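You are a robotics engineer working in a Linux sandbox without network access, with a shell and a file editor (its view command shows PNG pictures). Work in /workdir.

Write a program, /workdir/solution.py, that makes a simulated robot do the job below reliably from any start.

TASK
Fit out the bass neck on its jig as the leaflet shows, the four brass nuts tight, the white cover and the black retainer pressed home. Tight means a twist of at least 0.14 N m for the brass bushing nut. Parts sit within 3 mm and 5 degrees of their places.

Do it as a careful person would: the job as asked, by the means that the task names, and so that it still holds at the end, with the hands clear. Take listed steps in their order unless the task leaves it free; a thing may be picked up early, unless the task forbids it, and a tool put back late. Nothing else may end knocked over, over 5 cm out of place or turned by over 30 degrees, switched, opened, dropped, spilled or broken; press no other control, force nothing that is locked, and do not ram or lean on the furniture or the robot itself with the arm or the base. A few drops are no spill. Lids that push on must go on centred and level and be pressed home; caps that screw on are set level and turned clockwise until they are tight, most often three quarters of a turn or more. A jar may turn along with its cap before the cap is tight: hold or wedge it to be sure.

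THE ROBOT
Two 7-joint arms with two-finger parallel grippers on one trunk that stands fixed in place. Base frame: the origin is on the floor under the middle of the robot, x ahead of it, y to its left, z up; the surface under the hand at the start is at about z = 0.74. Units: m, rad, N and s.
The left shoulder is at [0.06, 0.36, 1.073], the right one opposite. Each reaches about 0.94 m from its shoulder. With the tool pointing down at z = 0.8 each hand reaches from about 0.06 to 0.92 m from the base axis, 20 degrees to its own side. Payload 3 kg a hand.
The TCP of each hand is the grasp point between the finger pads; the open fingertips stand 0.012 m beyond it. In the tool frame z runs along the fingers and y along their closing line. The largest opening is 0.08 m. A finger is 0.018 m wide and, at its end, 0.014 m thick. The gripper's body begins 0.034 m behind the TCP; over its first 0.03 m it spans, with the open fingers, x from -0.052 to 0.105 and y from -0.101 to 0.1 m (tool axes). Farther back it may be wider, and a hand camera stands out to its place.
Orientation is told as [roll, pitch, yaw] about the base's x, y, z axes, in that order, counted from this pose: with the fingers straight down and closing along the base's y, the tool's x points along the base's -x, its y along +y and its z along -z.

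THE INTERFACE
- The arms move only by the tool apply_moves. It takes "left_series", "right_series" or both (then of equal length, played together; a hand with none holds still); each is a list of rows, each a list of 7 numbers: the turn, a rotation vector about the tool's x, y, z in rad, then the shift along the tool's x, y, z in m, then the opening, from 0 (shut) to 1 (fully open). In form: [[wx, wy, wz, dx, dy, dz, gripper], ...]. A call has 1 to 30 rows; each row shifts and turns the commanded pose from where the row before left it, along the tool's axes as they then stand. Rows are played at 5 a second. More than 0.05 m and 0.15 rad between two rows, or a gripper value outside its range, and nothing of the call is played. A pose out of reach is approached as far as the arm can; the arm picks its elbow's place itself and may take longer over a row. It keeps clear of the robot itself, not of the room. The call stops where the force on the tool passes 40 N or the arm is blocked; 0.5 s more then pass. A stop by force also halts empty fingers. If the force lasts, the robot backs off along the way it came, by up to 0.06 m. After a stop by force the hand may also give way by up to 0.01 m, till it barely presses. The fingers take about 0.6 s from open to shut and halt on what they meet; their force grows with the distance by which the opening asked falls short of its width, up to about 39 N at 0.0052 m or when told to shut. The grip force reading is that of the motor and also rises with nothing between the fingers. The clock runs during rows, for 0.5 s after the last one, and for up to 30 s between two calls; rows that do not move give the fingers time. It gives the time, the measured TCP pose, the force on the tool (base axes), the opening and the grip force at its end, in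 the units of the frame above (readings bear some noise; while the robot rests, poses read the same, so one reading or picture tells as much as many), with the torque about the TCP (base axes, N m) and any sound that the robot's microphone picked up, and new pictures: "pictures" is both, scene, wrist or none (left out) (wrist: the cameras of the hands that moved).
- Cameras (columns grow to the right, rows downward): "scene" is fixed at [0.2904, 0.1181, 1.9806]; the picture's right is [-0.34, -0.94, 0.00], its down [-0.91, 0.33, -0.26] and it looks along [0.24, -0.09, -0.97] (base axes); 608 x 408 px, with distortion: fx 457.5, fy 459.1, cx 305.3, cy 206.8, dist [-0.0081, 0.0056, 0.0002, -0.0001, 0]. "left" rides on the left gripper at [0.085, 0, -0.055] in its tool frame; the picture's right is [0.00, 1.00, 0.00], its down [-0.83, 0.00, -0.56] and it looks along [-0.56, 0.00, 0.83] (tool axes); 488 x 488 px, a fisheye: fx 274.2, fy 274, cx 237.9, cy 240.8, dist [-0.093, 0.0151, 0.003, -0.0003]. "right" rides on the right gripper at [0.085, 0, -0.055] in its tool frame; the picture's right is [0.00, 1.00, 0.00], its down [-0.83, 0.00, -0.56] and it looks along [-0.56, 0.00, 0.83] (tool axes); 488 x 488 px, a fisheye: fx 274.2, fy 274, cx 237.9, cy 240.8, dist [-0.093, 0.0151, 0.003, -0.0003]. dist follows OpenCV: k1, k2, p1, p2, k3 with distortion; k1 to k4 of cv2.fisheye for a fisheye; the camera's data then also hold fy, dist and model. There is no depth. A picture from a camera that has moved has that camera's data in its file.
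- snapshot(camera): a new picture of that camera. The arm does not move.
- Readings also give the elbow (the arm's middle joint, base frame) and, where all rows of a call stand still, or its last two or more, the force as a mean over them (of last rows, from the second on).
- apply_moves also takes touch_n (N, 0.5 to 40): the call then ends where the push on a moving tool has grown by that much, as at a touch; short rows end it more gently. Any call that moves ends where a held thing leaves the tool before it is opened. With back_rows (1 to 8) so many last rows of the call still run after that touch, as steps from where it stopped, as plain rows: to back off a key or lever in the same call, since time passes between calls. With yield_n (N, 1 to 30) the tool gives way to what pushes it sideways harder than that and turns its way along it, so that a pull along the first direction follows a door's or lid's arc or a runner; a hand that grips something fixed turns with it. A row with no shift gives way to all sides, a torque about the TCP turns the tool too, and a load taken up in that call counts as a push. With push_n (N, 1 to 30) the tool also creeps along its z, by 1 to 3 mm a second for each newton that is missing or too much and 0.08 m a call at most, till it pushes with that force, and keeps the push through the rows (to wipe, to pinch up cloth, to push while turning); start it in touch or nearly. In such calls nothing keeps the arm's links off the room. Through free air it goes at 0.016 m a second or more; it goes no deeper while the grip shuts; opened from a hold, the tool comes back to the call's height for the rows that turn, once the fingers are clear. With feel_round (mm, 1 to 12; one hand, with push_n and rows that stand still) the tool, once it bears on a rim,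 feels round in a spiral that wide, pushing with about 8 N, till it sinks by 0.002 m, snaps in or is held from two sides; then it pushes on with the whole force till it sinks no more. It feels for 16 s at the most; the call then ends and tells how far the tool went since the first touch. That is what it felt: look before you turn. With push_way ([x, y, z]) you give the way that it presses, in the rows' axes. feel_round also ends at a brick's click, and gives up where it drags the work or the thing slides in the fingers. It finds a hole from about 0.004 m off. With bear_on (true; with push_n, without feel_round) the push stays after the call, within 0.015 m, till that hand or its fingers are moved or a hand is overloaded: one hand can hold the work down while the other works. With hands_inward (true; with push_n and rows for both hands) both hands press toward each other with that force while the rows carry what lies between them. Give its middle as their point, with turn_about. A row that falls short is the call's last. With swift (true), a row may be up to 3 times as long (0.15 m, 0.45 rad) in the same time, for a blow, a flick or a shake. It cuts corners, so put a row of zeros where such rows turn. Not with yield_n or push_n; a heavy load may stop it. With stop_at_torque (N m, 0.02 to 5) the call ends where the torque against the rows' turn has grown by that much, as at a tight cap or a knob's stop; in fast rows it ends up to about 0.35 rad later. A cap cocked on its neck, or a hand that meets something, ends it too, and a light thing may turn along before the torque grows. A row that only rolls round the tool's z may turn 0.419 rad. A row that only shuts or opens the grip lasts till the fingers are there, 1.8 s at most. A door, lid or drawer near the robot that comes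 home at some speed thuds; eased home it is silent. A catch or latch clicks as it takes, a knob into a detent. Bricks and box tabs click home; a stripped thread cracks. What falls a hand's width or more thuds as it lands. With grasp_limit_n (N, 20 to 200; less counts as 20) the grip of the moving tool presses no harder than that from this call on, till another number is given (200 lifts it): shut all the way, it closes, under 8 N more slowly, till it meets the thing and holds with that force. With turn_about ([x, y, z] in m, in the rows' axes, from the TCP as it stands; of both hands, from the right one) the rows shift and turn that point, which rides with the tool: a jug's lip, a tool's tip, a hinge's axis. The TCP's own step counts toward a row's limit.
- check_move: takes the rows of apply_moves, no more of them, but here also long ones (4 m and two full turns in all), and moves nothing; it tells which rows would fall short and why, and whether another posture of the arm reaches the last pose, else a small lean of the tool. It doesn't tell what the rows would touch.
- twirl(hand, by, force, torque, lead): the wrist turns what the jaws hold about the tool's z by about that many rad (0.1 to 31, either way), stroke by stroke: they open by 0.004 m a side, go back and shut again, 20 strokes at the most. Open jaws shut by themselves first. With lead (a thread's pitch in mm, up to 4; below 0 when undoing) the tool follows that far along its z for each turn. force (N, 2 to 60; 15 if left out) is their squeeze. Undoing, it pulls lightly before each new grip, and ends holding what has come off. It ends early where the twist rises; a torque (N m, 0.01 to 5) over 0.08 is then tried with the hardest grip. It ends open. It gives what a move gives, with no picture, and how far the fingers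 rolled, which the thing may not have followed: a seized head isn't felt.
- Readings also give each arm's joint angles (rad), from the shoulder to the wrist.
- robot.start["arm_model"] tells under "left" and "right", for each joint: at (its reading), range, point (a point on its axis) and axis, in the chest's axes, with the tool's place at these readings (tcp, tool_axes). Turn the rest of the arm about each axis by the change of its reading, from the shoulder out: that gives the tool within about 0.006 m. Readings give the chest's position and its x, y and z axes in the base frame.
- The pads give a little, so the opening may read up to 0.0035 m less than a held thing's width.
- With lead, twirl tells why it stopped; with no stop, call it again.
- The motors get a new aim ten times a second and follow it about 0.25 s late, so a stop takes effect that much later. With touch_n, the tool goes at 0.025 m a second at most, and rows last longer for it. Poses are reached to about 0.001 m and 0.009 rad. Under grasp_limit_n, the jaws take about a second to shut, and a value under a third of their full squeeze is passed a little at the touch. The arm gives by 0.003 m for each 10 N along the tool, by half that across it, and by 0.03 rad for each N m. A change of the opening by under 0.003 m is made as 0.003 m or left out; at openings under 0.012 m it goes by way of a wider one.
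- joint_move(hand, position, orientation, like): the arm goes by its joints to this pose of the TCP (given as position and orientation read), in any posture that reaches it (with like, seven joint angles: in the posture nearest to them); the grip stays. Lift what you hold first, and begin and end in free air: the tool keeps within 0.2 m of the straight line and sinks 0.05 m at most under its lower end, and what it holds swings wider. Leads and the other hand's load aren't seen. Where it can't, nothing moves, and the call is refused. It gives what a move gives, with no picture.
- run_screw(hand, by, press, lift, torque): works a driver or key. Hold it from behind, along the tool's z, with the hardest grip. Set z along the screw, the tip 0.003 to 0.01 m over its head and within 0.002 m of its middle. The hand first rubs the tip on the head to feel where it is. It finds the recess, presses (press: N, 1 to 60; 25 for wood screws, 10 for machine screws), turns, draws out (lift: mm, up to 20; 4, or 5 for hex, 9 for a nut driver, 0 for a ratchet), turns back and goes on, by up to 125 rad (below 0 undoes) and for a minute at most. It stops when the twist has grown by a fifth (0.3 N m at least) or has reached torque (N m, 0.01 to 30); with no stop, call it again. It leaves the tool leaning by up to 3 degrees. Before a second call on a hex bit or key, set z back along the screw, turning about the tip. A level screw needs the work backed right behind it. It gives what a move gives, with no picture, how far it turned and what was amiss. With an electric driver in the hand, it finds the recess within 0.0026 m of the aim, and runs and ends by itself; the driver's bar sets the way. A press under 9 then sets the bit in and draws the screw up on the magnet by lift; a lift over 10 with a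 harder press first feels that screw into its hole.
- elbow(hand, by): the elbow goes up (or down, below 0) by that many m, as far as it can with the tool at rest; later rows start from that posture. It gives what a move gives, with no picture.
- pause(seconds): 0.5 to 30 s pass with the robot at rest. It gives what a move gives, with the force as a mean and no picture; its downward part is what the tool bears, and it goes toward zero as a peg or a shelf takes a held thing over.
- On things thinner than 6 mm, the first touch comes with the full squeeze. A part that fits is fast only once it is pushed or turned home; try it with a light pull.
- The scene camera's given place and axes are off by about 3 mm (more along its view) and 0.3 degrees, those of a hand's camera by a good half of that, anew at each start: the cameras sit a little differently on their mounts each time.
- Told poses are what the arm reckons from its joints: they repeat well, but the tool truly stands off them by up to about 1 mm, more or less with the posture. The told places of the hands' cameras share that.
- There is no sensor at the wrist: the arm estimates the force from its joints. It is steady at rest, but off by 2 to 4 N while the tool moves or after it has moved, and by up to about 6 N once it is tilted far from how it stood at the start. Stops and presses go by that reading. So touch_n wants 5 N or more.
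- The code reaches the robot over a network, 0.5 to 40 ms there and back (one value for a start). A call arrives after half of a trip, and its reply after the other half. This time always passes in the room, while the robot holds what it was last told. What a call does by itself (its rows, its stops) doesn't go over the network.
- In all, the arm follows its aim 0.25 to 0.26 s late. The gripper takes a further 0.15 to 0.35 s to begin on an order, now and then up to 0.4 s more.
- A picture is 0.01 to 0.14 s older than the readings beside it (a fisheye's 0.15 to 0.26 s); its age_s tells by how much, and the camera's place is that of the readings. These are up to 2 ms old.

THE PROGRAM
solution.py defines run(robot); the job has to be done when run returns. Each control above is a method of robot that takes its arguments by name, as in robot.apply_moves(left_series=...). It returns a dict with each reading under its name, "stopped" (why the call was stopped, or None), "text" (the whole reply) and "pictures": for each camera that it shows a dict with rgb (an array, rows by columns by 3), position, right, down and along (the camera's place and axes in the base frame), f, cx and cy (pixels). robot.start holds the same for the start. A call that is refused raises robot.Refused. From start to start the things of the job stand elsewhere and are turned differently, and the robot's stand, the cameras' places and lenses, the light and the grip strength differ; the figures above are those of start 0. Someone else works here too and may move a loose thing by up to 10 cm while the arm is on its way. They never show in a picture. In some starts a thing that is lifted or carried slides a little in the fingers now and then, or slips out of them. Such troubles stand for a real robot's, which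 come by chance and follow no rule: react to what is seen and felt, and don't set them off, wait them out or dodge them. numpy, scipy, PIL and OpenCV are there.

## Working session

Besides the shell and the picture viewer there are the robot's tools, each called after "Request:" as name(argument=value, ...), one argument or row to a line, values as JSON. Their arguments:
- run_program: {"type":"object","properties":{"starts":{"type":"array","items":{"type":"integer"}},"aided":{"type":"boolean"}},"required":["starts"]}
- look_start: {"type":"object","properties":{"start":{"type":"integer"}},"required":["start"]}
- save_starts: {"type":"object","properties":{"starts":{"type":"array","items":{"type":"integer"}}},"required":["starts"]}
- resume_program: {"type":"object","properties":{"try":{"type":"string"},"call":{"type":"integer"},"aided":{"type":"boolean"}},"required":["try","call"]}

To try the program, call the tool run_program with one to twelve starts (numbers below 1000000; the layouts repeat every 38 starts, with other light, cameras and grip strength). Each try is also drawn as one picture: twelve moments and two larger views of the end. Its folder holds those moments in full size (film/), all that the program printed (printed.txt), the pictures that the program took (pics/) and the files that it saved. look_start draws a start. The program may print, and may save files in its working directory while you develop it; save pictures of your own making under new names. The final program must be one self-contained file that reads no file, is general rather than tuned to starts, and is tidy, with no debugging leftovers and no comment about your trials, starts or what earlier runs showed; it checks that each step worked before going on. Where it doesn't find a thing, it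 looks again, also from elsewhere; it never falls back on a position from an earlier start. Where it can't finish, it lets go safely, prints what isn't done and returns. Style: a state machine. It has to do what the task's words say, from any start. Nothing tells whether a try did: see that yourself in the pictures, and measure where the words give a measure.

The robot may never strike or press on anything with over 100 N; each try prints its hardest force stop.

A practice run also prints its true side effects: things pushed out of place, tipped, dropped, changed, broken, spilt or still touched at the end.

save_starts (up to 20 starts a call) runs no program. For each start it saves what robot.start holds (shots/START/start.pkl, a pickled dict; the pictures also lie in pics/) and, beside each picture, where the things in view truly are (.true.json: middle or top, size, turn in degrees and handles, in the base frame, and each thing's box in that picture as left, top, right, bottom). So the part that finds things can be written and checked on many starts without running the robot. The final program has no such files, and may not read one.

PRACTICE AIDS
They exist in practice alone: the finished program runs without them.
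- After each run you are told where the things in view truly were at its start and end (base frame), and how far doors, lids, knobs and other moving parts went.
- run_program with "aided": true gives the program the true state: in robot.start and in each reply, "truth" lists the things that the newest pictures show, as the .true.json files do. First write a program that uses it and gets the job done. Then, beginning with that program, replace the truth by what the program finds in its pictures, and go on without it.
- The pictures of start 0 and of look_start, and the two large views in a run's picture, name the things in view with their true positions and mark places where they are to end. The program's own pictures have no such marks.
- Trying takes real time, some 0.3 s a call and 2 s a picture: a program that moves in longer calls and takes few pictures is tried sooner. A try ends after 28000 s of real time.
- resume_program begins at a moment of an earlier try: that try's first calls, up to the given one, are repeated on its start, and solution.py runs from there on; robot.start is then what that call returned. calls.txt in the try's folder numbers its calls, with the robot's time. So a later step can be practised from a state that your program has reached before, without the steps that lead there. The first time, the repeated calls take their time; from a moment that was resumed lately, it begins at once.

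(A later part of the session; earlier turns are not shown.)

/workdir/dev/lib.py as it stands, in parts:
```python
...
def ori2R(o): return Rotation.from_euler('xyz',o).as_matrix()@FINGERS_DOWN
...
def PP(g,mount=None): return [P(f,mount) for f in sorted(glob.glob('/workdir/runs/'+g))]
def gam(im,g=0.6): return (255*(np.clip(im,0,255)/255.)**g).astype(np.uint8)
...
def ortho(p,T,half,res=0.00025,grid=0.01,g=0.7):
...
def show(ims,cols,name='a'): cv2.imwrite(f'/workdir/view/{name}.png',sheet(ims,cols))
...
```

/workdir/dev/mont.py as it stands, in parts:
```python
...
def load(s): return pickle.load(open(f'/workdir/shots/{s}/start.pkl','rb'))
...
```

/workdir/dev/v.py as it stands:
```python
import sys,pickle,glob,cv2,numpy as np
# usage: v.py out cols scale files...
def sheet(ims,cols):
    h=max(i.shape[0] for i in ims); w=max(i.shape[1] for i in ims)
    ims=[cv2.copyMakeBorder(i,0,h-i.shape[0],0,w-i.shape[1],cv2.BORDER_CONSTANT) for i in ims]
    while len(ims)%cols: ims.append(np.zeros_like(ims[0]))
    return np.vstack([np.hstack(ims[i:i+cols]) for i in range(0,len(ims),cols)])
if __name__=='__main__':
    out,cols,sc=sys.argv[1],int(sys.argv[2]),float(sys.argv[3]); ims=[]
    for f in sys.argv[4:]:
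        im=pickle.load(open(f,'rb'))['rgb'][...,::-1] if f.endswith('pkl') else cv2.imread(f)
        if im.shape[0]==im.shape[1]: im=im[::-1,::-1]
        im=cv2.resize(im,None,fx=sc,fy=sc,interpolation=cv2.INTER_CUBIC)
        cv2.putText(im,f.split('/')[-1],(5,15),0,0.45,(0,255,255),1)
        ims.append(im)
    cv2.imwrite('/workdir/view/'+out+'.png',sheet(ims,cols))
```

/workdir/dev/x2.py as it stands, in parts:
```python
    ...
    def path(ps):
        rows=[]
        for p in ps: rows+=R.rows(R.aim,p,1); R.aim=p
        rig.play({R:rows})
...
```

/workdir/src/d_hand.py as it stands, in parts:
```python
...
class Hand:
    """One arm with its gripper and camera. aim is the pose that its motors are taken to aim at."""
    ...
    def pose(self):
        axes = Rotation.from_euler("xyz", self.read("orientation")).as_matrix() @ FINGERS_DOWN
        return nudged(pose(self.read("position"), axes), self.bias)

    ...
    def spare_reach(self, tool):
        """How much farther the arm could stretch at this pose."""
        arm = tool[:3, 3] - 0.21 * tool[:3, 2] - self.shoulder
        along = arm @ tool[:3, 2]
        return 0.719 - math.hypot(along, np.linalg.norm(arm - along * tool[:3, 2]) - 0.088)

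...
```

Request:
run_program(
  starts=[2,9,10,12,15,18,19,20,21,24,25,32],
  aided=true,
)

```text
start 2: the program ran to its end; ended at 145 s after 73 calls; force stops 0; side effects: none; picture: runs/018_start2/film.png
truly, at the start (base frame, m): machine head middle [0.51, -0.335, 0.767], turned 176.0 degrees; machine head middle [0.419, -0.17, 0.767], turned 26.0 degrees; machine head middle [0.417, -0.466, 0.767], turned -157.0 degrees; machine head middle [0.433, -0.283, 0.767], turned 155.0 degrees; bass neck middle [0.408, 0.263, 0.753], turned -90.0 degrees; headstock washer middle [0.575, -0.177, 0.757], turned -90.0 degrees; headstock washer middle [0.575, -0.229, 0.757], turned -90.0 degrees; headstock washer middle [0.575, -0.281, 0.757], turned -90.0 degrees; headstock washer middle [0.575, -0.333, 0.757], turned -90.0 degrees; bone string nut middle [0.793, -0.352, 0.746], turned 163.0 degrees; brass bushing nut middle [0.751, -0.199, 0.744], turned 47.0 degrees; brass bushing nut middle [0.514, -0.026, 0.744], turned -151.0 degrees; brass bushing nut middle [0.719, -0.324, 0.75], turned 21.0 degrees; brass bushing nut middle [0.668, -0.297, 0.752], turned 146.0 degrees; truss rod cover middle [0.725, 0.009, 0.745], turned -139.0 degrees; round string retainer middle [0.505, -0.243, 0.75], turned -68.0 degrees
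truly, at the end (base frame, m): machine head middle [0.51, -0.335, 0.767], turned 176.0 degrees; machine head middle [0.419, -0.17, 0.767], turned 26.0 degrees; machine head middle [0.417, -0.466, 0.767], turned -157.0 degrees; machine head middle [0.433, -0.283, 0.767], turned 155.0 degrees; bass neck middle [0.408, 0.263, 0.753], turned -90.0 degrees; headstock washer middle [0.575, -0.177, 0.757], turned -90.0 degrees; headstock washer middle [0.575, -0.229, 0.757], turned -90.0 degrees; headstock washer middle [0.575, -0.281, 0.757], turned -90.0 degrees; headstock washer middle [0.575, -0.333, 0.757], turned -90.0 degrees; bone string nut middle [0.793, -0.352, 0.746], turned 163.0 degrees; brass bushing nut middle [0.751, -0.199, 0.744], turned 47.0 degrees; brass bushing nut middle [0.514, -0.026, 0.744], turned -151.0 degrees; brass bushing nut middle [0.719, -0.324, 0.75], turned 21.0 degrees; brass bushing nut middle [0.668, -0.297, 0.752], turned 146.0 degrees; truss rod cover middle [0.725, 0.009, 0.745], turned -139.0 degrees; round string retainer middle [0.505, -0.243, 0.75], turned -68.0 degrees
right plate [614.73, -26.96, 775.5] [-0.0, -0.0, -90.0] mount [-0.57, -0.17, 3.1] [-0.13, 0.0, 0.04]
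True [-0.309, 0.222, 0.744, 2.559, 1.908, 1.276, -2.805] [0.892, 0.141, -0.88, 2.681, 1.628, 1.663, -1.194]
0.06 True [-1.06, 59.92, 0.09] [-0.04, 0.1, 0.15] [-0.15, 0.12, 0.39] [-0.01, -0.06, 0.27] [-0.7, 0.8, 0.9] 
0.02 True [-0.92, 20.08, -0.42] [0.07, 0.11, 0.13] [-0.15, -0.28, 0.29] [-0.01, -0.06, 0.04] [-0.5, -0.3, -0.4] 
0.01 True [-0.62, 9.98, -0.32] [0.07, 0.11, 0.13] [-0.15, 0.02, 0.39] [-0.01, -0.06, 0.04] [-0.8, 0.7, 0.4] 
0 True [0.28, -0.12, -0.02] [0.07, 0.11, -0.27] [-0.15, 0.12, 0.29] [-0.01, -0.06, -0.01] [-1.5, 2.1, -0.1] 
-0.005 True [0.07, -5.41, -0.02] [0.08, 0.09, -0.34] [-0.15, 0.02, 0.39] [-0.01, -0.06, 0.17] [-1.1, 0.8, 0.6] 
True True
True
R [[-0.9999918905956269, -0.001493421679483034, -0.003740109816543624, 0.45039360466071837], [-0.001504995308669514, 0.999994082413765, 0.0030935621171128904, -0.09970192948232189], [0.003735467691388726, 0.0030991658779355724, -0.9999882206500017, 0.970283133110482], [0.0, 0.0, 0.0, 1.0]]
True
R [[-0.0002157986641915894, -0.9999977355293292, 0.002117160161718413, 0.45083478669535076], [-0.9999889611745472, 0.00022573314718701322, 0.004693246250235498, -0.09974280975640051], [-0.0046937135357434144, -0.0021161239945134075, -0.9999867454417851, 0.9703996946512399], [0.0, 0.0, 0.0, 1.0]]

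start 9: the program ran to its end; ended at 90 s after 43 calls; force stops 0; side effects: none; picture: runs/018_start9/film.png
truly, at the start (base frame, m): machine head middle [0.611, -0.084, 0.767], turned -5.0 degrees; machine head middle [0.601, -0.228, 0.767], turned 176.0 degrees; machine head middle [0.542, -0.471, 0.767], turned -130.0 degrees; machine head middle [0.562, -0.354, 0.767], turned -87.0 degrees; bass neck middle [0.518, 0.256, 0.753], turned -91.0 degrees; headstock washer middle [0.675, -0.227, 0.757], turned -90.0 degrees; headstock washer middle [0.675, -0.279, 0.757], turned -90.0 degrees; headstock washer middle [0.675, -0.331, 0.757], turned -90.0 degrees; headstock washer middle [0.675, -0.383, 0.757], turned -90.0 degrees; bone string nut middle [0.715, -0.183, 0.751], turned 163.0 degrees; brass bushing nut middle [0.731, -0.403, 0.752], turned 41.0 degrees; brass bushing nut middle [0.758, -0.504, 0.744], turned -176.0 degrees; brass bushing nut middle [0.833, -0.008, 0.744], turned 59.0 degrees; brass bushing nut middle [0.51, -0.24, 0.744], turned -115.0 degrees; truss rod cover middle [0.666, -0.468, 0.745], turned -43.0 degrees; round string retainer middle [0.601, -0.159, 0.75], turned 121.0 degrees
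truly, at the end (base frame, m): machine head middle [0.611, -0.084, 0.767], turned -5.0 degrees; machine head middle [0.601, -0.228, 0.767], turned 176.0 degrees; machine head middle [0.542, -0.471, 0.767], turned -130.0 degrees; machine head middle [0.562, -0.354, 0.767], turned -87.0 degrees; bass neck middle [0.518, 0.256, 0.753], turned -91.0 degrees; headstock washer middle [0.675, -0.227, 0.757], turned -90.0 degrees; headstock washer middle [0.675, -0.279, 0.757], turned -90.0 degrees; headstock washer middle [0.675, -0.331, 0.757], turned -90.0 degrees; headstock washer middle [0.675, -0.383, 0.757], turned -90.0 degrees; bone string nut middle [0.715, -0.183, 0.751], turned 163.0 degrees; brass bushing nut middle [0.731, -0.403, 0.752], turned 41.0 degrees; brass bushing nut middle [0.758, -0.504, 0.744], turned -176.0 degrees; brass bushing nut middle [0.833, -0.008, 0.744], turned 59.0 degrees; brass bushing nut middle [0.51, -0.24, 0.744], turned -115.0 degrees; truss rod cover middle [0.666, -0.468, 0.745], turned -43.0 degrees; round string retainer middle [0.601, -0.159, 0.75], turned 121.0 degrees
right plate [715.36, -76.87, 775.5] [-0.0, -0.0, -90.0] mount [0.08, -0.43, -2.02] [-0.18, 0.02, 0.08]

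start 10: the program ran to its end; ended at 80 s after 43 calls; force stops 0; side effects: none; picture: runs/018_start10/film.png
truly, at the start (base frame, m): machine head middle [0.768, 0.03, 0.767], turned -131.0 degrees; machine head middle [0.474, -0.261, 0.767], turned 142.0 degrees; machine head middle [0.437, -0.139, 0.767], turned 170.0 degrees; machine head middle [0.667, -0.359, 0.767], turned -90.0 degrees; bass neck middle [0.504, 0.343, 0.753], turned -92.0 degrees; headstock washer middle [0.625, -0.077, 0.757], turned -90.0 degrees; headstock washer middle [0.625, -0.129, 0.757], turned -90.0 degrees; headstock washer middle [0.625, -0.181, 0.757], turned -90.0 degrees; headstock washer middle [0.625, -0.233, 0.757], turned -90.0 degrees; bone string nut middle [0.731, -0.036, 0.746], turned -103.0 degrees; brass bushing nut middle [0.547, -0.166, 0.744], turned -5.0 degrees; brass bushing nut middle [0.51, -0.081, 0.744], turned 4.0 degrees; brass bushing nut middle [0.852, -0.196, 0.744], turned -81.0 degrees; brass bushing nut middle [0.442, -0.062, 0.744], turned 17.0 degrees; truss rod cover middle [0.575, 0.041, 0.745], turned -90.0 degrees; round string retainer middle [0.791, -0.064, 0.75], turned 162.0 degrees
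truly, at the end (base frame, m): machine head middle [0.768, 0.03, 0.767], turned -131.0 degrees; machine head middle [0.474, -0.261, 0.767], turned 142.0 degrees; machine head middle [0.437, -0.139, 0.767], turned 170.0 degrees; machine head middle [0.667, -0.359, 0.767], turned -90.0 degrees; bass neck middle [0.504, 0.343, 0.753], turned -92.0 degrees; headstock washer middle [0.625, -0.077, 0.757], turned -90.0 degrees; headstock washer middle [0.625, -0.129, 0.757], turned -90.0 degrees; headstock washer middle [0.625, -0.181, 0.757], turned -90.0 degrees; headstock washer middle [0.625, -0.233, 0.757], turned -90.0 degrees; bone string nut middle [0.731, -0.036, 0.746], turned -103.0 degrees; brass bushing nut middle [0.547, -0.166, 0.744], turned -5.0 degrees; brass bushing nut middle [0.51, -0.081, 0.744], turned 4.0 degrees; brass bushing nut middle [0.852, -0.196, 0.744], turned -81.0 degrees; brass bushing nut middle [0.442, -0.062, 0.744], turned 17.0 degrees; truss rod cover middle [0.575, 0.041, 0.745], turned -90.0 degrees; round string retainer middle [0.791, -0.064, 0.75], turned 162.0 degrees
right plate [664.91, 73.59, 775.5] [0.0, 0.0, -89.82] mount [-0.06, -0.25, -0.98] [0.08, 0.21, -0.04]
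short bone string nut None

start 12: the program ran to its end; ended at 82 s after 42 calls; force stops 0; side effects: none; picture: runs/018_start12/film.png
truly, at the start (base frame, m): machine head middle [0.428, -0.094, 0.767], turned -90.0 degrees; machine head middle [0.444, -0.182, 0.767], turned -96.0 degrees; machine head middle [0.415, -0.398, 0.767], turned 75.0 degrees; machine head middle [0.581, -0.424, 0.767], turned 136.0 degrees; bass neck middle [0.463, 0.321, 0.753], turned -91.0 degrees; headstock washer middle [0.575, -0.127, 0.757], turned -90.0 degrees; headstock washer middle [0.575, -0.179, 0.757], turned -90.0 degrees; headstock washer middle [0.575, -0.231, 0.757], turned -90.0 degrees; headstock washer middle [0.575, -0.283, 0.757], turned -90.0 degrees; bone string nut middle [0.441, -0.137, 0.746], turned -76.0 degrees; brass bushing nut middle [0.501, -0.336, 0.744], turned 119.0 degrees; brass bushing nut middle [0.834, -0.207, 0.744], turned -31.0 degrees; brass bushing nut middle [0.474, -0.276, 0.744], turned 10.0 degrees; brass bushing nut middle [0.754, -0.223, 0.744], turned 158.0 degrees; truss rod cover middle [0.712, 0.131, 0.745], turned 27.0 degrees; round string retainer middle [0.559, -0.066, 0.746], turned 66.0 degrees
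truly, at the end (base frame, m): machine head middle [0.428, -0.094, 0.767], turned -90.0 degrees; machine head middle [0.444, -0.182, 0.767], turned -96.0 degrees; machine head middle [0.415, -0.398, 0.767], turned 75.0 degrees; machine head middle [0.581, -0.424, 0.767], turned 136.0 degrees; bass neck middle [0.463, 0.321, 0.753], turned -91.0 degrees; headstock washer middle [0.575, -0.127, 0.757], turned -90.0 degrees; headstock washer middle [0.575, -0.179, 0.757], turned -90.0 degrees; headstock washer middle [0.575, -0.231, 0.757], turned -90.0 degrees; headstock washer middle [0.575, -0.283, 0.757], turned -90.0 degrees; bone string nut middle [0.441, -0.137, 0.746], turned -76.0 degrees; brass bushing nut middle [0.501, -0.336, 0.744], turned 119.0 degrees; brass bushing nut middle [0.834, -0.207, 0.744], turned -31.0 degrees; brass bushing nut middle [0.474, -0.276, 0.744], turned 10.0 degrees; brass bushing nut middle [0.754, -0.223, 0.744], turned 158.0 degrees; truss rod cover middle [0.712, 0.131, 0.745], turned 27.0 degrees; round string retainer middle [0.559, -0.066, 0.746], turned 66.0 degrees
right plate [614.58, 22.08, 775.5] [0.0, 0.0, -89.98] mount [-0.63, 0.42, -4.95] [-0.05, 0.14, 0.04]

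start 15: the program ran to its end; ended at 79 s after 42 calls; force stops 0; side effects: none; picture: runs/018_start15/film.png
truly, at the start (base frame, m): machine head middle [0.427, -0.03, 0.767], turned 60.0 degrees; machine head middle [0.459, -0.308, 0.767], turned 149.0 degrees; machine head middle [0.491, -0.115, 0.767], turned -142.0 degrees; machine head middle [0.44, -0.212, 0.767], turned -160.0 degrees; bass neck middle [0.456, 0.392, 0.753], turned -91.0 degrees; headstock washer middle [0.575, -0.077, 0.757], turned -90.0 degrees; headstock washer middle [0.575, -0.129, 0.757], turned -90.0 degrees; headstock washer middle [0.575, -0.181, 0.757], turned -90.0 degrees; headstock washer middle [0.575, -0.233, 0.757], turned -90.0 degrees; bone string nut middle [0.517, -0.313, 0.746], turned -178.0 degrees; brass bushing nut middle [0.785, -0.211, 0.744], turned 115.0 degrees; brass bushing nut middle [0.565, -0.359, 0.744], turned -47.0 degrees; brass bushing nut middle [0.746, -0.004, 0.744], turned 114.0 degrees; brass bushing nut middle [0.51, -0.017, 0.744], turned 145.0 degrees; truss rod cover middle [0.677, -0.21, 0.753], turned 129.0 degrees; round string retainer middle [0.707, 0.157, 0.75], turned 21.0 degrees
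truly, at the end (base frame, m): machine head middle [0.427, -0.03, 0.767], turned 60.0 degrees; machine head middle [0.504, -0.224, 0.767], turned 149.0 degrees; machine head middle [0.491, -0.115, 0.767], turned -142.0 degrees; machine head middle [0.44, -0.212, 0.767], turned -160.0 degrees; bass neck middle [0.456, 0.392, 0.753], turned -91.0 degrees; headstock washer middle [0.575, -0.077, 0.757], turned -90.0 degrees; headstock washer middle [0.575, -0.129, 0.757], turned -90.0 degrees; headstock washer middle [0.575, -0.181, 0.757], turned -90.0 degrees; headstock washer middle [0.575, -0.233, 0.757], turned -90.0 degrees; bone string nut middle [0.517, -0.313, 0.746], turned -178.0 degrees; brass bushing nut middle [0.785, -0.211, 0.744], turned 115.0 degrees; brass bushing nut middle [0.565, -0.359, 0.744], turned -47.0 degrees; brass bushing nut middle [0.746, -0.004, 0.744], turned 114.0 degrees; brass bushing nut middle [0.51, -0.017, 0.744], turned 145.0 degrees; truss rod cover middle [0.677, -0.21, 0.753], turned 129.0 degrees; round string retainer middle [0.707, 0.157, 0.75], turned 21.0 degrees
right plate [615.41, 73.14, 775.5] [0.0, 0.0, -89.84] mount [-1.36, -1.07, -2.34] [0.03, 0.16, 0.03]

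start 18: the program ran to its end; ended at 90 s after 43 calls; force stops 0; side effects: none; picture: runs/018_start18/film.png
truly, at the start (base frame, m): machine head middle [0.421, -0.236, 0.767], turned 173.0 degrees; machine head middle [0.552, -0.101, 0.767], turned -7.0 degrees; machine head middle [0.467, -0.123, 0.767], turned -60.0 degrees; machine head middle [0.607, -0.337, 0.767], turned -134.0 degrees; bass neck middle [0.482, 0.398, 0.753], turned -91.0 degrees; headstock washer middle [0.656, -0.097, 0.757], turned -82.0 degrees; headstock washer middle [0.664, -0.148, 0.757], turned -82.0 degrees; headstock washer middle [0.671, -0.2, 0.757], turned -82.0 degrees; headstock washer middle [0.678, -0.251, 0.757], turned -82.0 degrees; bone string nut middle [0.673, -0.302, 0.75], turned -151.0 degrees; brass bushing nut middle [0.559, 0.066, 0.744], turned 79.0 degrees; brass bushing nut middle [0.573, 0.163, 0.744], turned 110.0 degrees; brass bushing nut middle [0.554, -0.2, 0.744], turned 159.0 degrees; brass bushing nut middle [0.76, 0.122, 0.744], turned -163.0 degrees; truss rod cover middle [0.473, -0.029, 0.745], turned -174.0 degrees; round string retainer middle [0.719, -0.101, 0.758], turned 101.0 degrees
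truly, at the end (base frame, m): machine head middle [0.421, -0.236, 0.767], turned 173.0 degrees; machine head middle [0.552, -0.101, 0.767], turned -7.0 degrees; machine head middle [0.467, -0.123, 0.767], turned -60.0 degrees; machine head middle [0.607, -0.337, 0.767], turned -134.0 degrees; bass neck middle [0.482, 0.398, 0.753], turned -91.0 degrees; headstock washer middle [0.656, -0.097, 0.757], turned -82.0 degrees; headstock washer middle [0.664, -0.148, 0.757], turned -82.0 degrees; headstock washer middle [0.671, -0.2, 0.757], turned -82.0 degrees; headstock washer middle [0.678, -0.251, 0.757], turned -82.0 degrees; bone string nut middle [0.673, -0.302, 0.75], turned -151.0 degrees; brass bushing nut middle [0.559, 0.066, 0.744], turned 79.0 degrees; brass bushing nut middle [0.573, 0.163, 0.744], turned 110.0 degrees; brass bushing nut middle [0.554, -0.2, 0.744], turned 159.0 degrees; brass bushing nut middle [0.76, 0.122, 0.744], turned -163.0 degrees; truss rod cover middle [0.473, -0.029, 0.745], turned -174.0 degrees; round string retainer middle [0.719, -0.101, 0.758], turned 101.0 degrees
right plate [665.41, 72.14, 775.5] [0.0, 0.0, -89.79] mount [-1.18, 0.01, -1.65] [0.06, 0.21, -0.06]

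start 19: the program ran to its end; ended at 80 s after 42 calls; force stops 0; side effects: none; picture: runs/018_start19/film.png
truly, at the start (base frame, m): machine head middle [0.675, -0.137, 0.767], turned -150.0 degrees; machine head middle [0.784, -0.483, 0.767], turned -72.0 degrees; machine head middle [0.553, -0.319, 0.767], turned 92.0 degrees; machine head middle [0.589, -0.394, 0.767], turned -118.0 degrees; bass neck middle [0.578, 0.232, 0.753], turned -89.0 degrees; headstock washer middle [0.725, -0.227, 0.757], turned -90.0 degrees; headstock washer middle [0.725, -0.279, 0.757], turned -90.0 degrees; headstock washer middle [0.725, -0.331, 0.757], turned -90.0 degrees; headstock washer middle [0.725, -0.383, 0.757], turned -90.0 degrees; bone string nut middle [0.64, -0.309, 0.746], turned 6.0 degrees; brass bushing nut middle [0.665, 0.061, 0.744], turned 134.0 degrees; brass bushing nut middle [0.929, -0.343, 0.744], turned -108.0 degrees; brass bushing nut middle [0.685, -0.478, 0.744], turned -143.0 degrees; brass bushing nut middle [0.593, -0.497, 0.744], turned 163.0 degrees; truss rod cover middle [0.84, -0.179, 0.745], turned -12.0 degrees; round string retainer middle [0.847, -0.087, 0.75], turned -9.0 degrees
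truly, at the end (base frame, m): machine head middle [0.675, -0.137, 0.767], turned -150.0 degrees; machine head middle [0.784, -0.483, 0.767], turned -72.0 degrees; machine head middle [0.553, -0.319, 0.767], turned 92.0 degrees; machine head middle [0.589, -0.394, 0.767], turned -118.0 degrees; bass neck middle [0.578, 0.232, 0.753], turned -89.0 degrees; headstock washer middle [0.725, -0.227, 0.757], turned -90.0 degrees; headstock washer middle [0.725, -0.279, 0.757], turned -90.0 degrees; headstock washer middle [0.725, -0.331, 0.757], turned -90.0 degrees; headstock washer middle [0.725, -0.383, 0.757], turned -90.0 degrees; bone string nut middle [0.64, -0.309, 0.746], turned 6.0 degrees; brass bushing nut middle [0.665, 0.061, 0.744], turned 134.0 degrees; brass bushing nut middle [0.929, -0.343, 0.744], turned -108.0 degrees; brass bushing nut middle [0.685, -0.478, 0.744], turned -143.0 degrees; brass bushing nut middle [0.593, -0.497, 0.744], turned 163.0 degrees; truss rod cover middle [0.84, -0.179, 0.745], turned -12.0 degrees; round string retainer middle [0.847, -0.087, 0.75], turned -9.0 degrees
right plate [764.84, -77.63, 775.5] [-0.0, -0.0, -90.01] mount [0.08, 1.07, -3.88] [-0.02, 0.08, -0.01]

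start 20: the program ran to its end; ended at 85 s after 42 calls; force stops 0; side effects: none; picture: runs/018_start20/film.png
truly, at the start (base frame, m): machine head middle [0.764, -0.113, 0.767], turned -119.0 degrees; machine head middle [0.577, -0.123, 0.767], turned -25.0 degrees; machine head middle [0.543, -0.386, 0.767], turned -165.0 degrees; machine head middle [0.455, -0.298, 0.767], turned -173.0 degrees; bass neck middle [0.462, 0.257, 0.753], turned -90.0 degrees; headstock washer middle [0.625, -0.227, 0.757], turned -90.0 degrees; headstock washer middle [0.625, -0.279, 0.757], turned -90.0 degrees; headstock washer middle [0.625, -0.331, 0.757], turned -90.0 degrees; headstock washer middle [0.625, -0.383, 0.757], turned -90.0 degrees; bone string nut middle [0.501, -0.221, 0.746], turned -49.0 degrees; brass bushing nut middle [0.706, -0.239, 0.752], turned -177.0 degrees; brass bushing nut middle [0.463, -0.457, 0.744], turned -49.0 degrees; brass bushing nut middle [0.629, -0.458, 0.744], turned 75.0 degrees; brass bushing nut middle [0.479, -0.165, 0.744], turned 42.0 degrees; truss rod cover middle [0.739, -0.033, 0.745], turned 118.0 degrees; round string retainer middle [0.671, -0.185, 0.754], turned -29.0 degrees
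truly, at the end (base frame, m): machine head middle [0.764, -0.113, 0.767], turned -119.0 degrees; machine head middle [0.577, -0.123, 0.767], turned -25.0 degrees; machine head middle [0.543, -0.386, 0.767], turned -165.0 degrees; machine head middle [0.455, -0.298, 0.767], turned -173.0 degrees; bass neck middle [0.462, 0.257, 0.753], turned -90.0 degrees; headstock washer middle [0.625, -0.227, 0.757], turned -90.0 degrees; headstock washer middle [0.625, -0.279, 0.757], turned -90.0 degrees; headstock washer middle [0.625, -0.331, 0.757], turned -90.0 degrees; headstock washer middle [0.625, -0.383, 0.757], turned -90.0 degrees; bone string nut middle [0.501, -0.221, 0.746], turned -49.0 degrees; brass bushing nut middle [0.706, -0.239, 0.752], turned -177.0 degrees; brass bushing nut middle [0.463, -0.457, 0.744], turned -49.0 degrees; brass bushing nut middle [0.629, -0.458, 0.744], turned 75.0 degrees; brass bushing nut middle [0.479, -0.165, 0.744], turned 42.0 degrees; truss rod cover middle [0.739, -0.033, 0.745], turned 118.0 degrees; round string retainer middle [0.671, -0.185, 0.754], turned -29.0 degrees
right plate [663.62, -75.36, 775.5] [-0.0, -0.0, -90.04] mount [-1.35, 0.87, -0.01] [0.04, 0.07, 0.02]

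start 21: the program ran to its end; ended at 77 s after 42 calls; force stops 0; side effects: none; picture: runs/018_start21/film.png
truly, at the start (base frame, m): machine head middle [0.441, -0.103, 0.767], turned -92.0 degrees; machine head middle [0.44, -0.196, 0.767], turned 126.0 degrees; machine head middle [0.441, -0.289, 0.767], turned 151.0 degrees; machine head middle [0.489, -0.381, 0.767], turned -82.0 degrees; bass neck middle [0.446, 0.349, 0.753], turned -91.0 degrees; headstock washer middle [0.575, -0.077, 0.757], turned -90.0 degrees; headstock washer middle [0.575, -0.129, 0.757], turned -90.0 degrees; headstock washer middle [0.575, -0.181, 0.757], turned -90.0 degrees; headstock washer middle [0.575, -0.233, 0.757], turned -90.0 degrees; bone string nut middle [0.739, -0.047, 0.746], turned -68.0 degrees; brass bushing nut middle [0.52, 0.105, 0.744], turned 1.0 degrees; brass bushing nut middle [0.537, 0.224, 0.744], turned -107.0 degrees; brass bushing nut middle [0.749, 0.009, 0.744], turned -10.0 degrees; brass bushing nut middle [0.506, -0.062, 0.744], turned 93.0 degrees; truss rod cover middle [0.885, -0.174, 0.745], turned 143.0 degrees; round string retainer middle [0.664, -0.262, 0.758], turned 28.0 degrees
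truly, at the end (base frame, m): machine head middle [0.441, -0.103, 0.767], turned -92.0 degrees; machine head middle [0.44, -0.196, 0.767], turned 126.0 degrees; machine head middle [0.441, -0.289, 0.767], turned 151.0 degrees; machine head middle [0.489, -0.381, 0.767], turned -82.0 degrees; bass neck middle [0.446, 0.349, 0.753], turned -91.0 degrees; headstock washer middle [0.575, -0.077, 0.757], turned -90.0 degrees; headstock washer middle [0.575, -0.129, 0.757], turned -90.0 degrees; headstock washer middle [0.575, -0.181, 0.757], turned -90.0 degrees; headstock washer middle [0.575, -0.233, 0.757], turned -90.0 degrees; bone string nut middle [0.739, -0.047, 0.746], turned -68.0 degrees; brass bushing nut middle [0.52, 0.105, 0.744], turned 1.0 degrees; brass bushing nut middle [0.537, 0.224, 0.744], turned -107.0 degrees; brass bushing nut middle [0.749, 0.009, 0.744], turned -10.0 degrees; brass bushing nut middle [0.506, -0.062, 0.744], turned 93.0 degrees; truss rod cover middle [0.885, -0.174, 0.745], turned 143.0 degrees; round string retainer middle [0.664, -0.262, 0.758], turned 28.0 degrees
right plate [615.17, 72.79, 775.5] [0.0, 0.0, -89.86] mount [-1.51, -1.58, -4.14] [-0.13, 0.09, -0.01]
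short bone string nut None

start 24: the program ran to its end; ended at 78 s after 42 calls; force stops 0; side effects: none; picture: runs/018_start24/film.png
truly, at the start (base frame, m): machine head middle [0.47, -0.176, 0.767], turned 176.0 degrees; machine head middle [0.548, -0.178, 0.767], turned -82.0 degrees; machine head middle [0.61, -0.428, 0.767], turned -104.0 degrees; machine head middle [0.582, -0.293, 0.767], turned -13.0 degrees; bass neck middle [0.569, 0.295, 0.753], turned -87.0 degrees; headstock washer middle [0.675, -0.127, 0.757], turned -90.0 degrees; headstock washer middle [0.675, -0.179, 0.757], turned -90.0 degrees; headstock washer middle [0.675, -0.231, 0.757], turned -90.0 degrees; headstock washer middle [0.675, -0.283, 0.757], turned -90.0 degrees; bone string nut middle [0.8, -0.049, 0.746], turned -161.0 degrees; brass bushing nut middle [0.834, 0.002, 0.744], turned 95.0 degrees; brass bushing nut middle [0.792, -0.169, 0.752], turned -18.0 degrees; brass bushing nut middle [0.591, -0.372, 0.744], turned -141.0 degrees; brass bushing nut middle [0.526, -0.279, 0.744], turned -4.0 degrees; truss rod cover middle [0.704, -0.357, 0.745], turned 140.0 degrees; round string retainer middle [0.813, 0.111, 0.75], turned 13.0 degrees
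truly, at the end (base frame, m): machine head middle [0.47, -0.176, 0.767], turned 176.0 degrees; machine head middle [0.548, -0.178, 0.767], turned -82.0 degrees; machine head middle [0.61, -0.428, 0.767], turned -104.0 degrees; machine head middle [0.582, -0.293, 0.767], turned -13.0 degrees; bass neck middle [0.569, 0.295, 0.753], turned -87.0 degrees; headstock washer middle [0.675, -0.127, 0.757], turned -90.0 degrees; headstock washer middle [0.675, -0.179, 0.757], turned -90.0 degrees; headstock washer middle [0.675, -0.231, 0.757], turned -90.0 degrees; headstock washer middle [0.675, -0.283, 0.757], turned -90.0 degrees; bone string nut middle [0.8, -0.049, 0.746], turned -161.0 degrees; brass bushing nut middle [0.834, 0.002, 0.744], turned 95.0 degrees; brass bushing nut middle [0.792, -0.169, 0.752], turned -18.0 degrees; brass bushing nut middle [0.591, -0.372, 0.744], turned -141.0 degrees; brass bushing nut middle [0.526, -0.279, 0.744], turned -4.0 degrees; truss rod cover middle [0.704, -0.357, 0.745], turned 140.0 degrees; round string retainer middle [0.813, 0.111, 0.75], turned 13.0 degrees
right plate [715.54, 22.53, 775.5] [0.0, 0.0, -89.92] mount [1.37, 0.82, -2.15] [0.05, 0.07, -0.06]
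short bone string nut None

start 25: the program ran to its end; ended at 92 s after 44 calls; force stops 0; side effects: none; picture: runs/018_start25/film.png
truly, at the start (base frame, m): machine head middle [0.461, -0.114, 0.767], turned 0.0 degrees; machine head middle [0.522, -0.253, 0.767], turned -108.0 degrees; machine head middle [0.559, -0.326, 0.767], turned -111.0 degrees; machine head middle [0.656, -0.486, 0.767], turned 32.0 degrees; bass neck middle [0.545, 0.231, 0.753], turned -91.0 degrees; headstock washer middle [0.675, -0.227, 0.757], turned -90.0 degrees; headstock washer middle [0.675, -0.279, 0.757], turned -90.0 degrees; headstock washer middle [0.675, -0.331, 0.757], turned -90.0 degrees; headstock washer middle [0.675, -0.383, 0.757], turned -90.0 degrees; bone string nut middle [0.549, -0.399, 0.746], turned -176.0 degrees; brass bushing nut middle [0.742, -0.296, 0.752], turned 120.0 degrees; brass bushing nut middle [0.568, -0.497, 0.744], turned 132.0 degrees; brass bushing nut middle [0.801, -0.046, 0.744], turned 109.0 degrees; brass bushing nut middle [0.89, -0.435, 0.744], turned 66.0 degrees; truss rod cover middle [0.717, -0.173, 0.745], turned 2.0 degrees; round string retainer middle [0.725, -0.411, 0.758], turned 11.0 degrees
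truly, at the end (base frame, m): machine head middle [0.461, -0.114, 0.767], turned 0.0 degrees; machine head middle [0.522, -0.253, 0.767], turned -108.0 degrees; machine head middle [0.507, -0.307, 0.767], turned -112.0 degrees; machine head middle [0.656, -0.486, 0.767], turned 32.0 degrees; bass neck middle [0.545, 0.231, 0.753], turned -91.0 degrees; headstock washer middle [0.675, -0.227, 0.757], turned -90.0 degrees; headstock washer middle [0.675, -0.279, 0.757], turned -90.0 degrees; headstock washer middle [0.675, -0.331, 0.757], turned -90.0 degrees; headstock washer middle [0.675, -0.383, 0.757], turned -90.0 degrees; bone string nut middle [0.549, -0.399, 0.746], turned -176.0 degrees; brass bushing nut middle [0.742, -0.296, 0.752], turned 120.0 degrees; brass bushing nut middle [0.568, -0.497, 0.744], turned 132.0 degrees; brass bushing nut middle [0.801, -0.046, 0.744], turned 109.0 degrees; brass bushing nut middle [0.89, -0.435, 0.744], turned 66.0 degrees; truss rod cover middle [0.717, -0.173, 0.745], turned 2.0 degrees; round string retainer middle [0.725, -0.411, 0.758], turned 11.0 degrees
right plate [714.82, -78.81, 775.5] [0.0, 0.0, -89.88] mount [0.68, 1.99, 1.62] [0.01, 0.11, -0.01]

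start 32: the program ran to its end; ended at 96 s after 49 calls; force stops 0; side effects: none; picture: runs/018_start32/film.png
truly, at the start (base frame, m): machine head middle [0.495, -0.249, 0.767], turned -68.0 degrees; machine head middle [0.538, -0.162, 0.767], turned -94.0 degrees; machine head middle [0.425, -0.184, 0.767], turned -2.0 degrees; machine head middle [0.491, -0.395, 0.767], turned -5.0 degrees; bass neck middle [0.519, 0.334, 0.753], turned -87.0 degrees; headstock washer middle [0.625, -0.127, 0.757], turned -90.0 degrees; headstock washer middle [0.625, -0.179, 0.757], turned -90.0 degrees; headstock washer middle [0.625, -0.231, 0.757], turned -90.0 degrees; headstock washer middle [0.625, -0.283, 0.757], turned -90.0 degrees; bone string nut middle [0.905, -0.276, 0.746], turned 116.0 degrees; brass bushing nut middle [0.661, -0.086, 0.748], turned 43.0 degrees; brass bushing nut middle [0.417, 0.08, 0.744], turned 144.0 degrees; brass bushing nut middle [0.684, -0.187, 0.752], turned 8.0 degrees; brass bushing nut middle [0.693, -0.373, 0.744], turned 148.0 degrees; truss rod cover middle [0.702, -0.302, 0.753], turned 0.0 degrees; round string retainer middle [0.784, 0.063, 0.75], turned -132.0 degrees
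truly, at the end (base frame, m): machine head middle [0.495, -0.249, 0.767], turned -68.0 degrees; machine head middle [0.538, -0.162, 0.767], turned -94.0 degrees; machine head middle [0.425, -0.184, 0.767], turned -2.0 degrees; machine head middle [0.491, -0.395, 0.767], turned -5.0 degrees; bass neck middle [0.519, 0.334, 0.753], turned -87.0 degrees; headstock washer middle [0.625, -0.127, 0.757], turned -90.0 degrees; headstock washer middle [0.625, -0.179, 0.757], turned -90.0 degrees; headstock washer middle [0.625, -0.231, 0.757], turned -90.0 degrees; headstock washer middle [0.625, -0.283, 0.757], turned -90.0 degrees; bone string nut middle [0.905, -0.276, 0.746], turned 116.0 degrees; brass bushing nut middle [0.661, -0.086, 0.748], turned 43.0 degrees; brass bushing nut middle [0.417, 0.08, 0.744], turned 144.0 degrees; brass bushing nut middle [0.684, -0.187, 0.752], turned 8.0 degrees; brass bushing nut middle [0.693, -0.373, 0.744], turned 148.0 degrees; truss rod cover middle [0.702, -0.302, 0.753], turned 0.0 degrees; round string retainer middle [0.784, 0.063, 0.75], turned -132.0 degrees
right plate [663.97, 23.07, 775.5] [0.0, 0.0, -89.96] mount [0.49, 0.03, 1.85] [0.03, 0.02, -0.01]
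short bone string nut None
```

```bash
cd /workdir
for s in 10 21 24 32; do sed -n 24,27p runs/018_start$s/log.txt | cut -c1-330 | sed 's/force=.*:://'; echo; done; python3 - <<'E'
import sys; sys.path.insert(0,'dev')
from lib import *
V=PP('018_start2/p0*.pkl')
print([v.name[-14:-4] for v in V[-10:]])
show([gam(v.rgb[...,::-1],.8) for v in [V[-10],V[-8],V[-7],V[-6],V[-4],V[-2]]],3)
E
```

```text
24 t=42.0 apply_moves {'right_series': '1 rows sum [0.0, 0.0, 0.0, 0.0, 0.0, 0.0] g=1.000'} -> stop=None position=[0.7301, 0.0773, 0.9124] orientation=[-0.002, 0.351, 2.595]  
25 t=44.0 apply_moves {'right_series': '26 rows sum [-0.7008, -0.252, 3.0597, 0.043, -0.0389, 0.1124] g=1.000'} -> stop=None position=[0.7313, 0.0438, 0.8939] orientation=[0.0, 0.276, 1.729]  right hand out of reach, approached as far as the arm can
26 t=44.8 apply_moves {'right_series': '1 rows sum [0.0, 0.0, 0.0, 0.0, 0.0, 0.0] g=1.000'} -> stop=None position=[0.7309, 0.0443, 0.8938] orientation=[0.0, 0.278, 1.731]  
27 t=48.0 apply_moves {'right_series': '13 rows sum [-0.2381, -0.1765, 1.254, 0.0491, -0.0348, 0.09] g=1.000'} -> stop=None position=[0.7377, -0.0331, 0.8155] orientation=[-0.006, 0.105, 0.455]  

24 t=41.0 apply_moves {'right_series': '1 rows sum [0.0, 0.0, 0.0, 0.0, 0.0, 0.0] g=1.000'} -> stop=None position=[0.7138, 0.0981, 0.9122] orientation=[-0.002, 0.349, 2.592]  
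25 t=43.3 apply_moves {'right_series': '26 rows sum [-0.7028, -0.2524, 3.0786, 0.0528, -0.0623, 0.1163] g=1.000'} -> stop=None position=[0.7215, 0.0571, 0.8937] orientation=[-0.002, 0.278, 1.735]  right hand out of reach, approached as far as the arm 
26 t=44.0 apply_moves {'right_series': '1 rows sum [0.0, 0.0, 0.0, 0.0, 0.0, 0.0] g=1.000'} -> stop=None position=[0.7215, 0.0569, 0.8941] orientation=[0.0, 0.279, 1.737]  
27 t=47.3 apply_moves {'right_series': '13 rows sum [-0.2468, -0.1766, 1.2786, 0.0658, -0.057, 0.0939] g=1.000'} -> stop=None position=[0.7414, -0.0467, 0.816] orientation=[0.002, 0.101, 0.433]  

24 t=40.3 apply_moves {'right_series': '1 rows sum [0.0, 0.0, 0.0, 0.0, 0.0, 0.0] g=1.000'} -> stop=None position=[0.7693, 0.0253, 0.912] orientation=[-0.005, 0.351, 2.595]  
25 t=42.5 apply_moves {'right_series': '26 rows sum [-0.7133, -0.2509, 3.1108, 0.0334, -0.0259, 0.1085] g=1.000'} -> stop=None position=[0.7666, 0.0015, 0.8967] orientation=[-0.005, 0.291, 1.864]  right hand out of reach, approached as far as the a
26 t=43.2 apply_moves {'right_series': '1 rows sum [0.0, 0.0, 0.0, 0.0, 0.0, 0.0] g=1.000'} -> stop=None position=[0.767, 0.0017, 0.8971] orientation=[-0.005, 0.291, 1.864]  
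27 t=46.8 apply_moves {'right_series': '14 rows sum [-0.29, -0.1887, 1.4379, 0.0505, -0.0104, 0.0932] g=1.000'} -> stop=None position=[0.751, -0.0685, 0.8162] orientation=[-0.002, 0.101, 0.394]  

24 t=40.6 apply_moves {'right_series': '1 rows sum [0.0, 0.0, 0.0, 0.0, 0.0, 0.0] g=1.000'} -> stop=None position=[0.7585, 0.0468, 0.9118] orientation=[-0.005, 0.349, 2.596]  
25 t=43.5 apply_moves {'right_series': '28 rows sum [-0.7797, -0.2458, 3.4019, 0.1043, -0.1429, 0.1371] g=1.000'} -> stop=None position=[0.782, -0.0897, 0.8848] orientation=[-0.009, 0.25, 1.183]  right hand out of reach, approached as far as the arm
26 t=44.2 apply_moves {'right_series': '1 rows sum [0.0, 0.0, 0.0, 0.0, 0.0, 0.0] g=1.000'} -> stop=None position=[0.7822, -0.0893, 0.8852] orientation=[-0.007, 0.249, 1.185]  
27 t=47.2 apply_moves {'right_series': '11 rows sum [-0.1976, -0.1462, 1.0683, 0.0885, -0.1585, 0.0898] g=1.000'} -> stop=None position=[0.8085, -0.2853, 0.8147] orientation=[0.003, 0.101, 0.101]  

['p0052_left', '0053_right', 'p0055_left', '0056_right', 'p0060_left', '0061_right', 'p0068_left', '0069_right', 'p0072_left', '0073_right']
```

View /workdir/view/a.png

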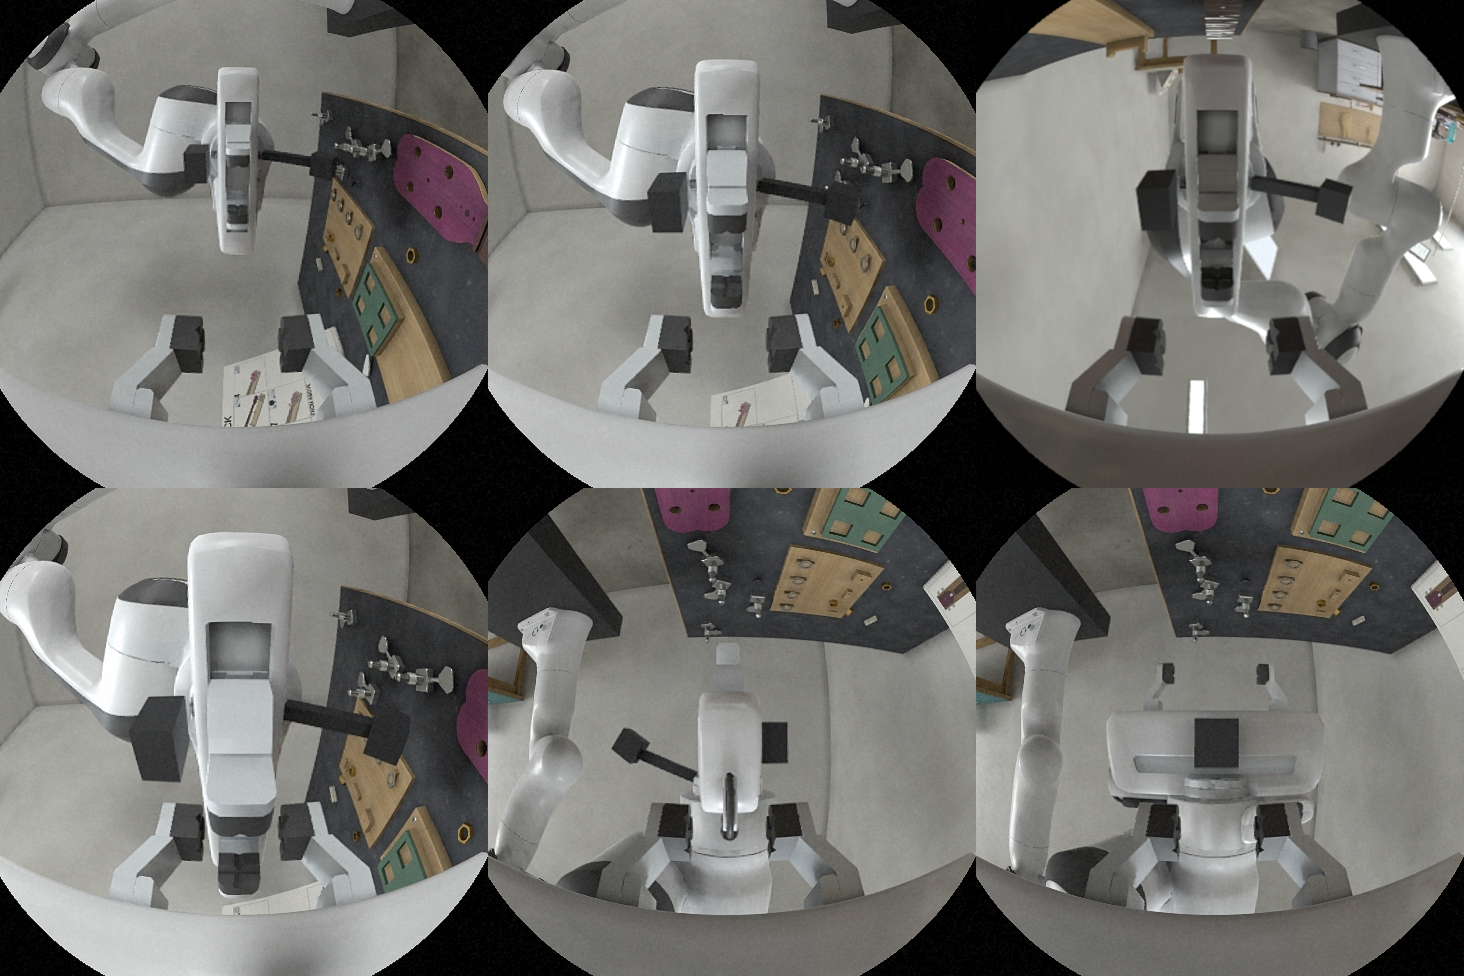

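```bash
cd /workdir && python3 - <<'E'
import sys; sys.path.insert(0,'dev')
from lib import *
V=PP('018_start2/p0*.pkl')
a=ortho(V[-4],V[-3].tool@pose([0,0,-.06],np.c_[[1,0,0],[0,0,-1],[0,1,0]]),(.125,.085),.00035,g=.9)
b=ortho(V[-2],V[-1].tool@pose([0,0,-.06],np.c_[[0,1,0],[0,0,-1],[-1,0,0]]),(.125,.085),.00035,g=.9)
c=ortho(V[-8],V[-7].tool@pose([0,0,-.045]),(.125,.085),.00035,g=.9)
d=ortho(V[-2],V[-1].tool@pose([-.052,0,-.06],np.c_[[0,1,0],[0,0,-1],[-1,0,0]]),(.125,.085),.00035,g=.9)
show([a,b,c,d],2)
h=Hand.__new__(Hand); h.shoulder=np.array([.06,-.36,1.073])
for p,o in (([0.7313, 0.0438, 0.8939],[0.0, 0.276, 1.729]),([0.7215, 0.0571, 0.8937],[-0.002, 0.278, 1.735]),([0.7666, 0.0015, 0.8967],[-0.005, 0.291, 1.864]),([0.782, -0.0897, 0.8848],[-0.009, 0.25, 1.183]),([0.7301, 0.0773, 0.9124],[-0.002, 0.351, 2.595]),([.864,-.36,.8],[0,0,0])):
    print(h.spare_reach(pose(p,ori2R(o))))
d=pickle.load(open('shots/0/start.pkl','rb')); print(d['arm_model']['right'])
E
```

```text
-0.0009197024187423963
-0.0001585564897037539
0.0005173882607805158
-0.0006930837742823437
0.03444308911129845
0.00023369583709609287
{'at': [-0.04189, -0.17069, 0.00349, 2.35497, 0.00105, 0.95766, -0.03875], 'range': [[-2.86234, 2.86234], [-1.72788, 1.72788], [-2.86234, 2.86234], [0.10472, 3.03687], [-2.86234, 2.86234], [-0.57596, 3.12414], [-3.64774, 2.07694]], 'point': [[0.06, -0.36, 0.0], [0.06, -0.36, 0.0], [0.0064, -0.3578, 0.3114], [0.0876, -0.3609, 0.3254], [0.4488, -0.3749, 0.1718], [0.4488, -0.3749, 0.1718], [0.5367, -0.3783, 0.0648]], 'axis': [[0.0, 0.0, 1.0], [0.0419, 0.9991, 0.0], [-0.1697, 0.0071, 0.9855], [0.0385, 0.9993, -0.0006], [0.817, -0.0318, -0.5757], [0.039, 0.9992, 0.0002], [-0.0003, 0.0002, -1.0]], 'slides': [False, False, False, False, False, False, False], 'tcp': [0.5367,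 -0.3782, -0.0352], 'tool_axes': [[-1.0, 0.0003, 0.0003], [0.0003, 1.0, 0.0002], [-0.0003, 0.0002, -1.0]]}
```

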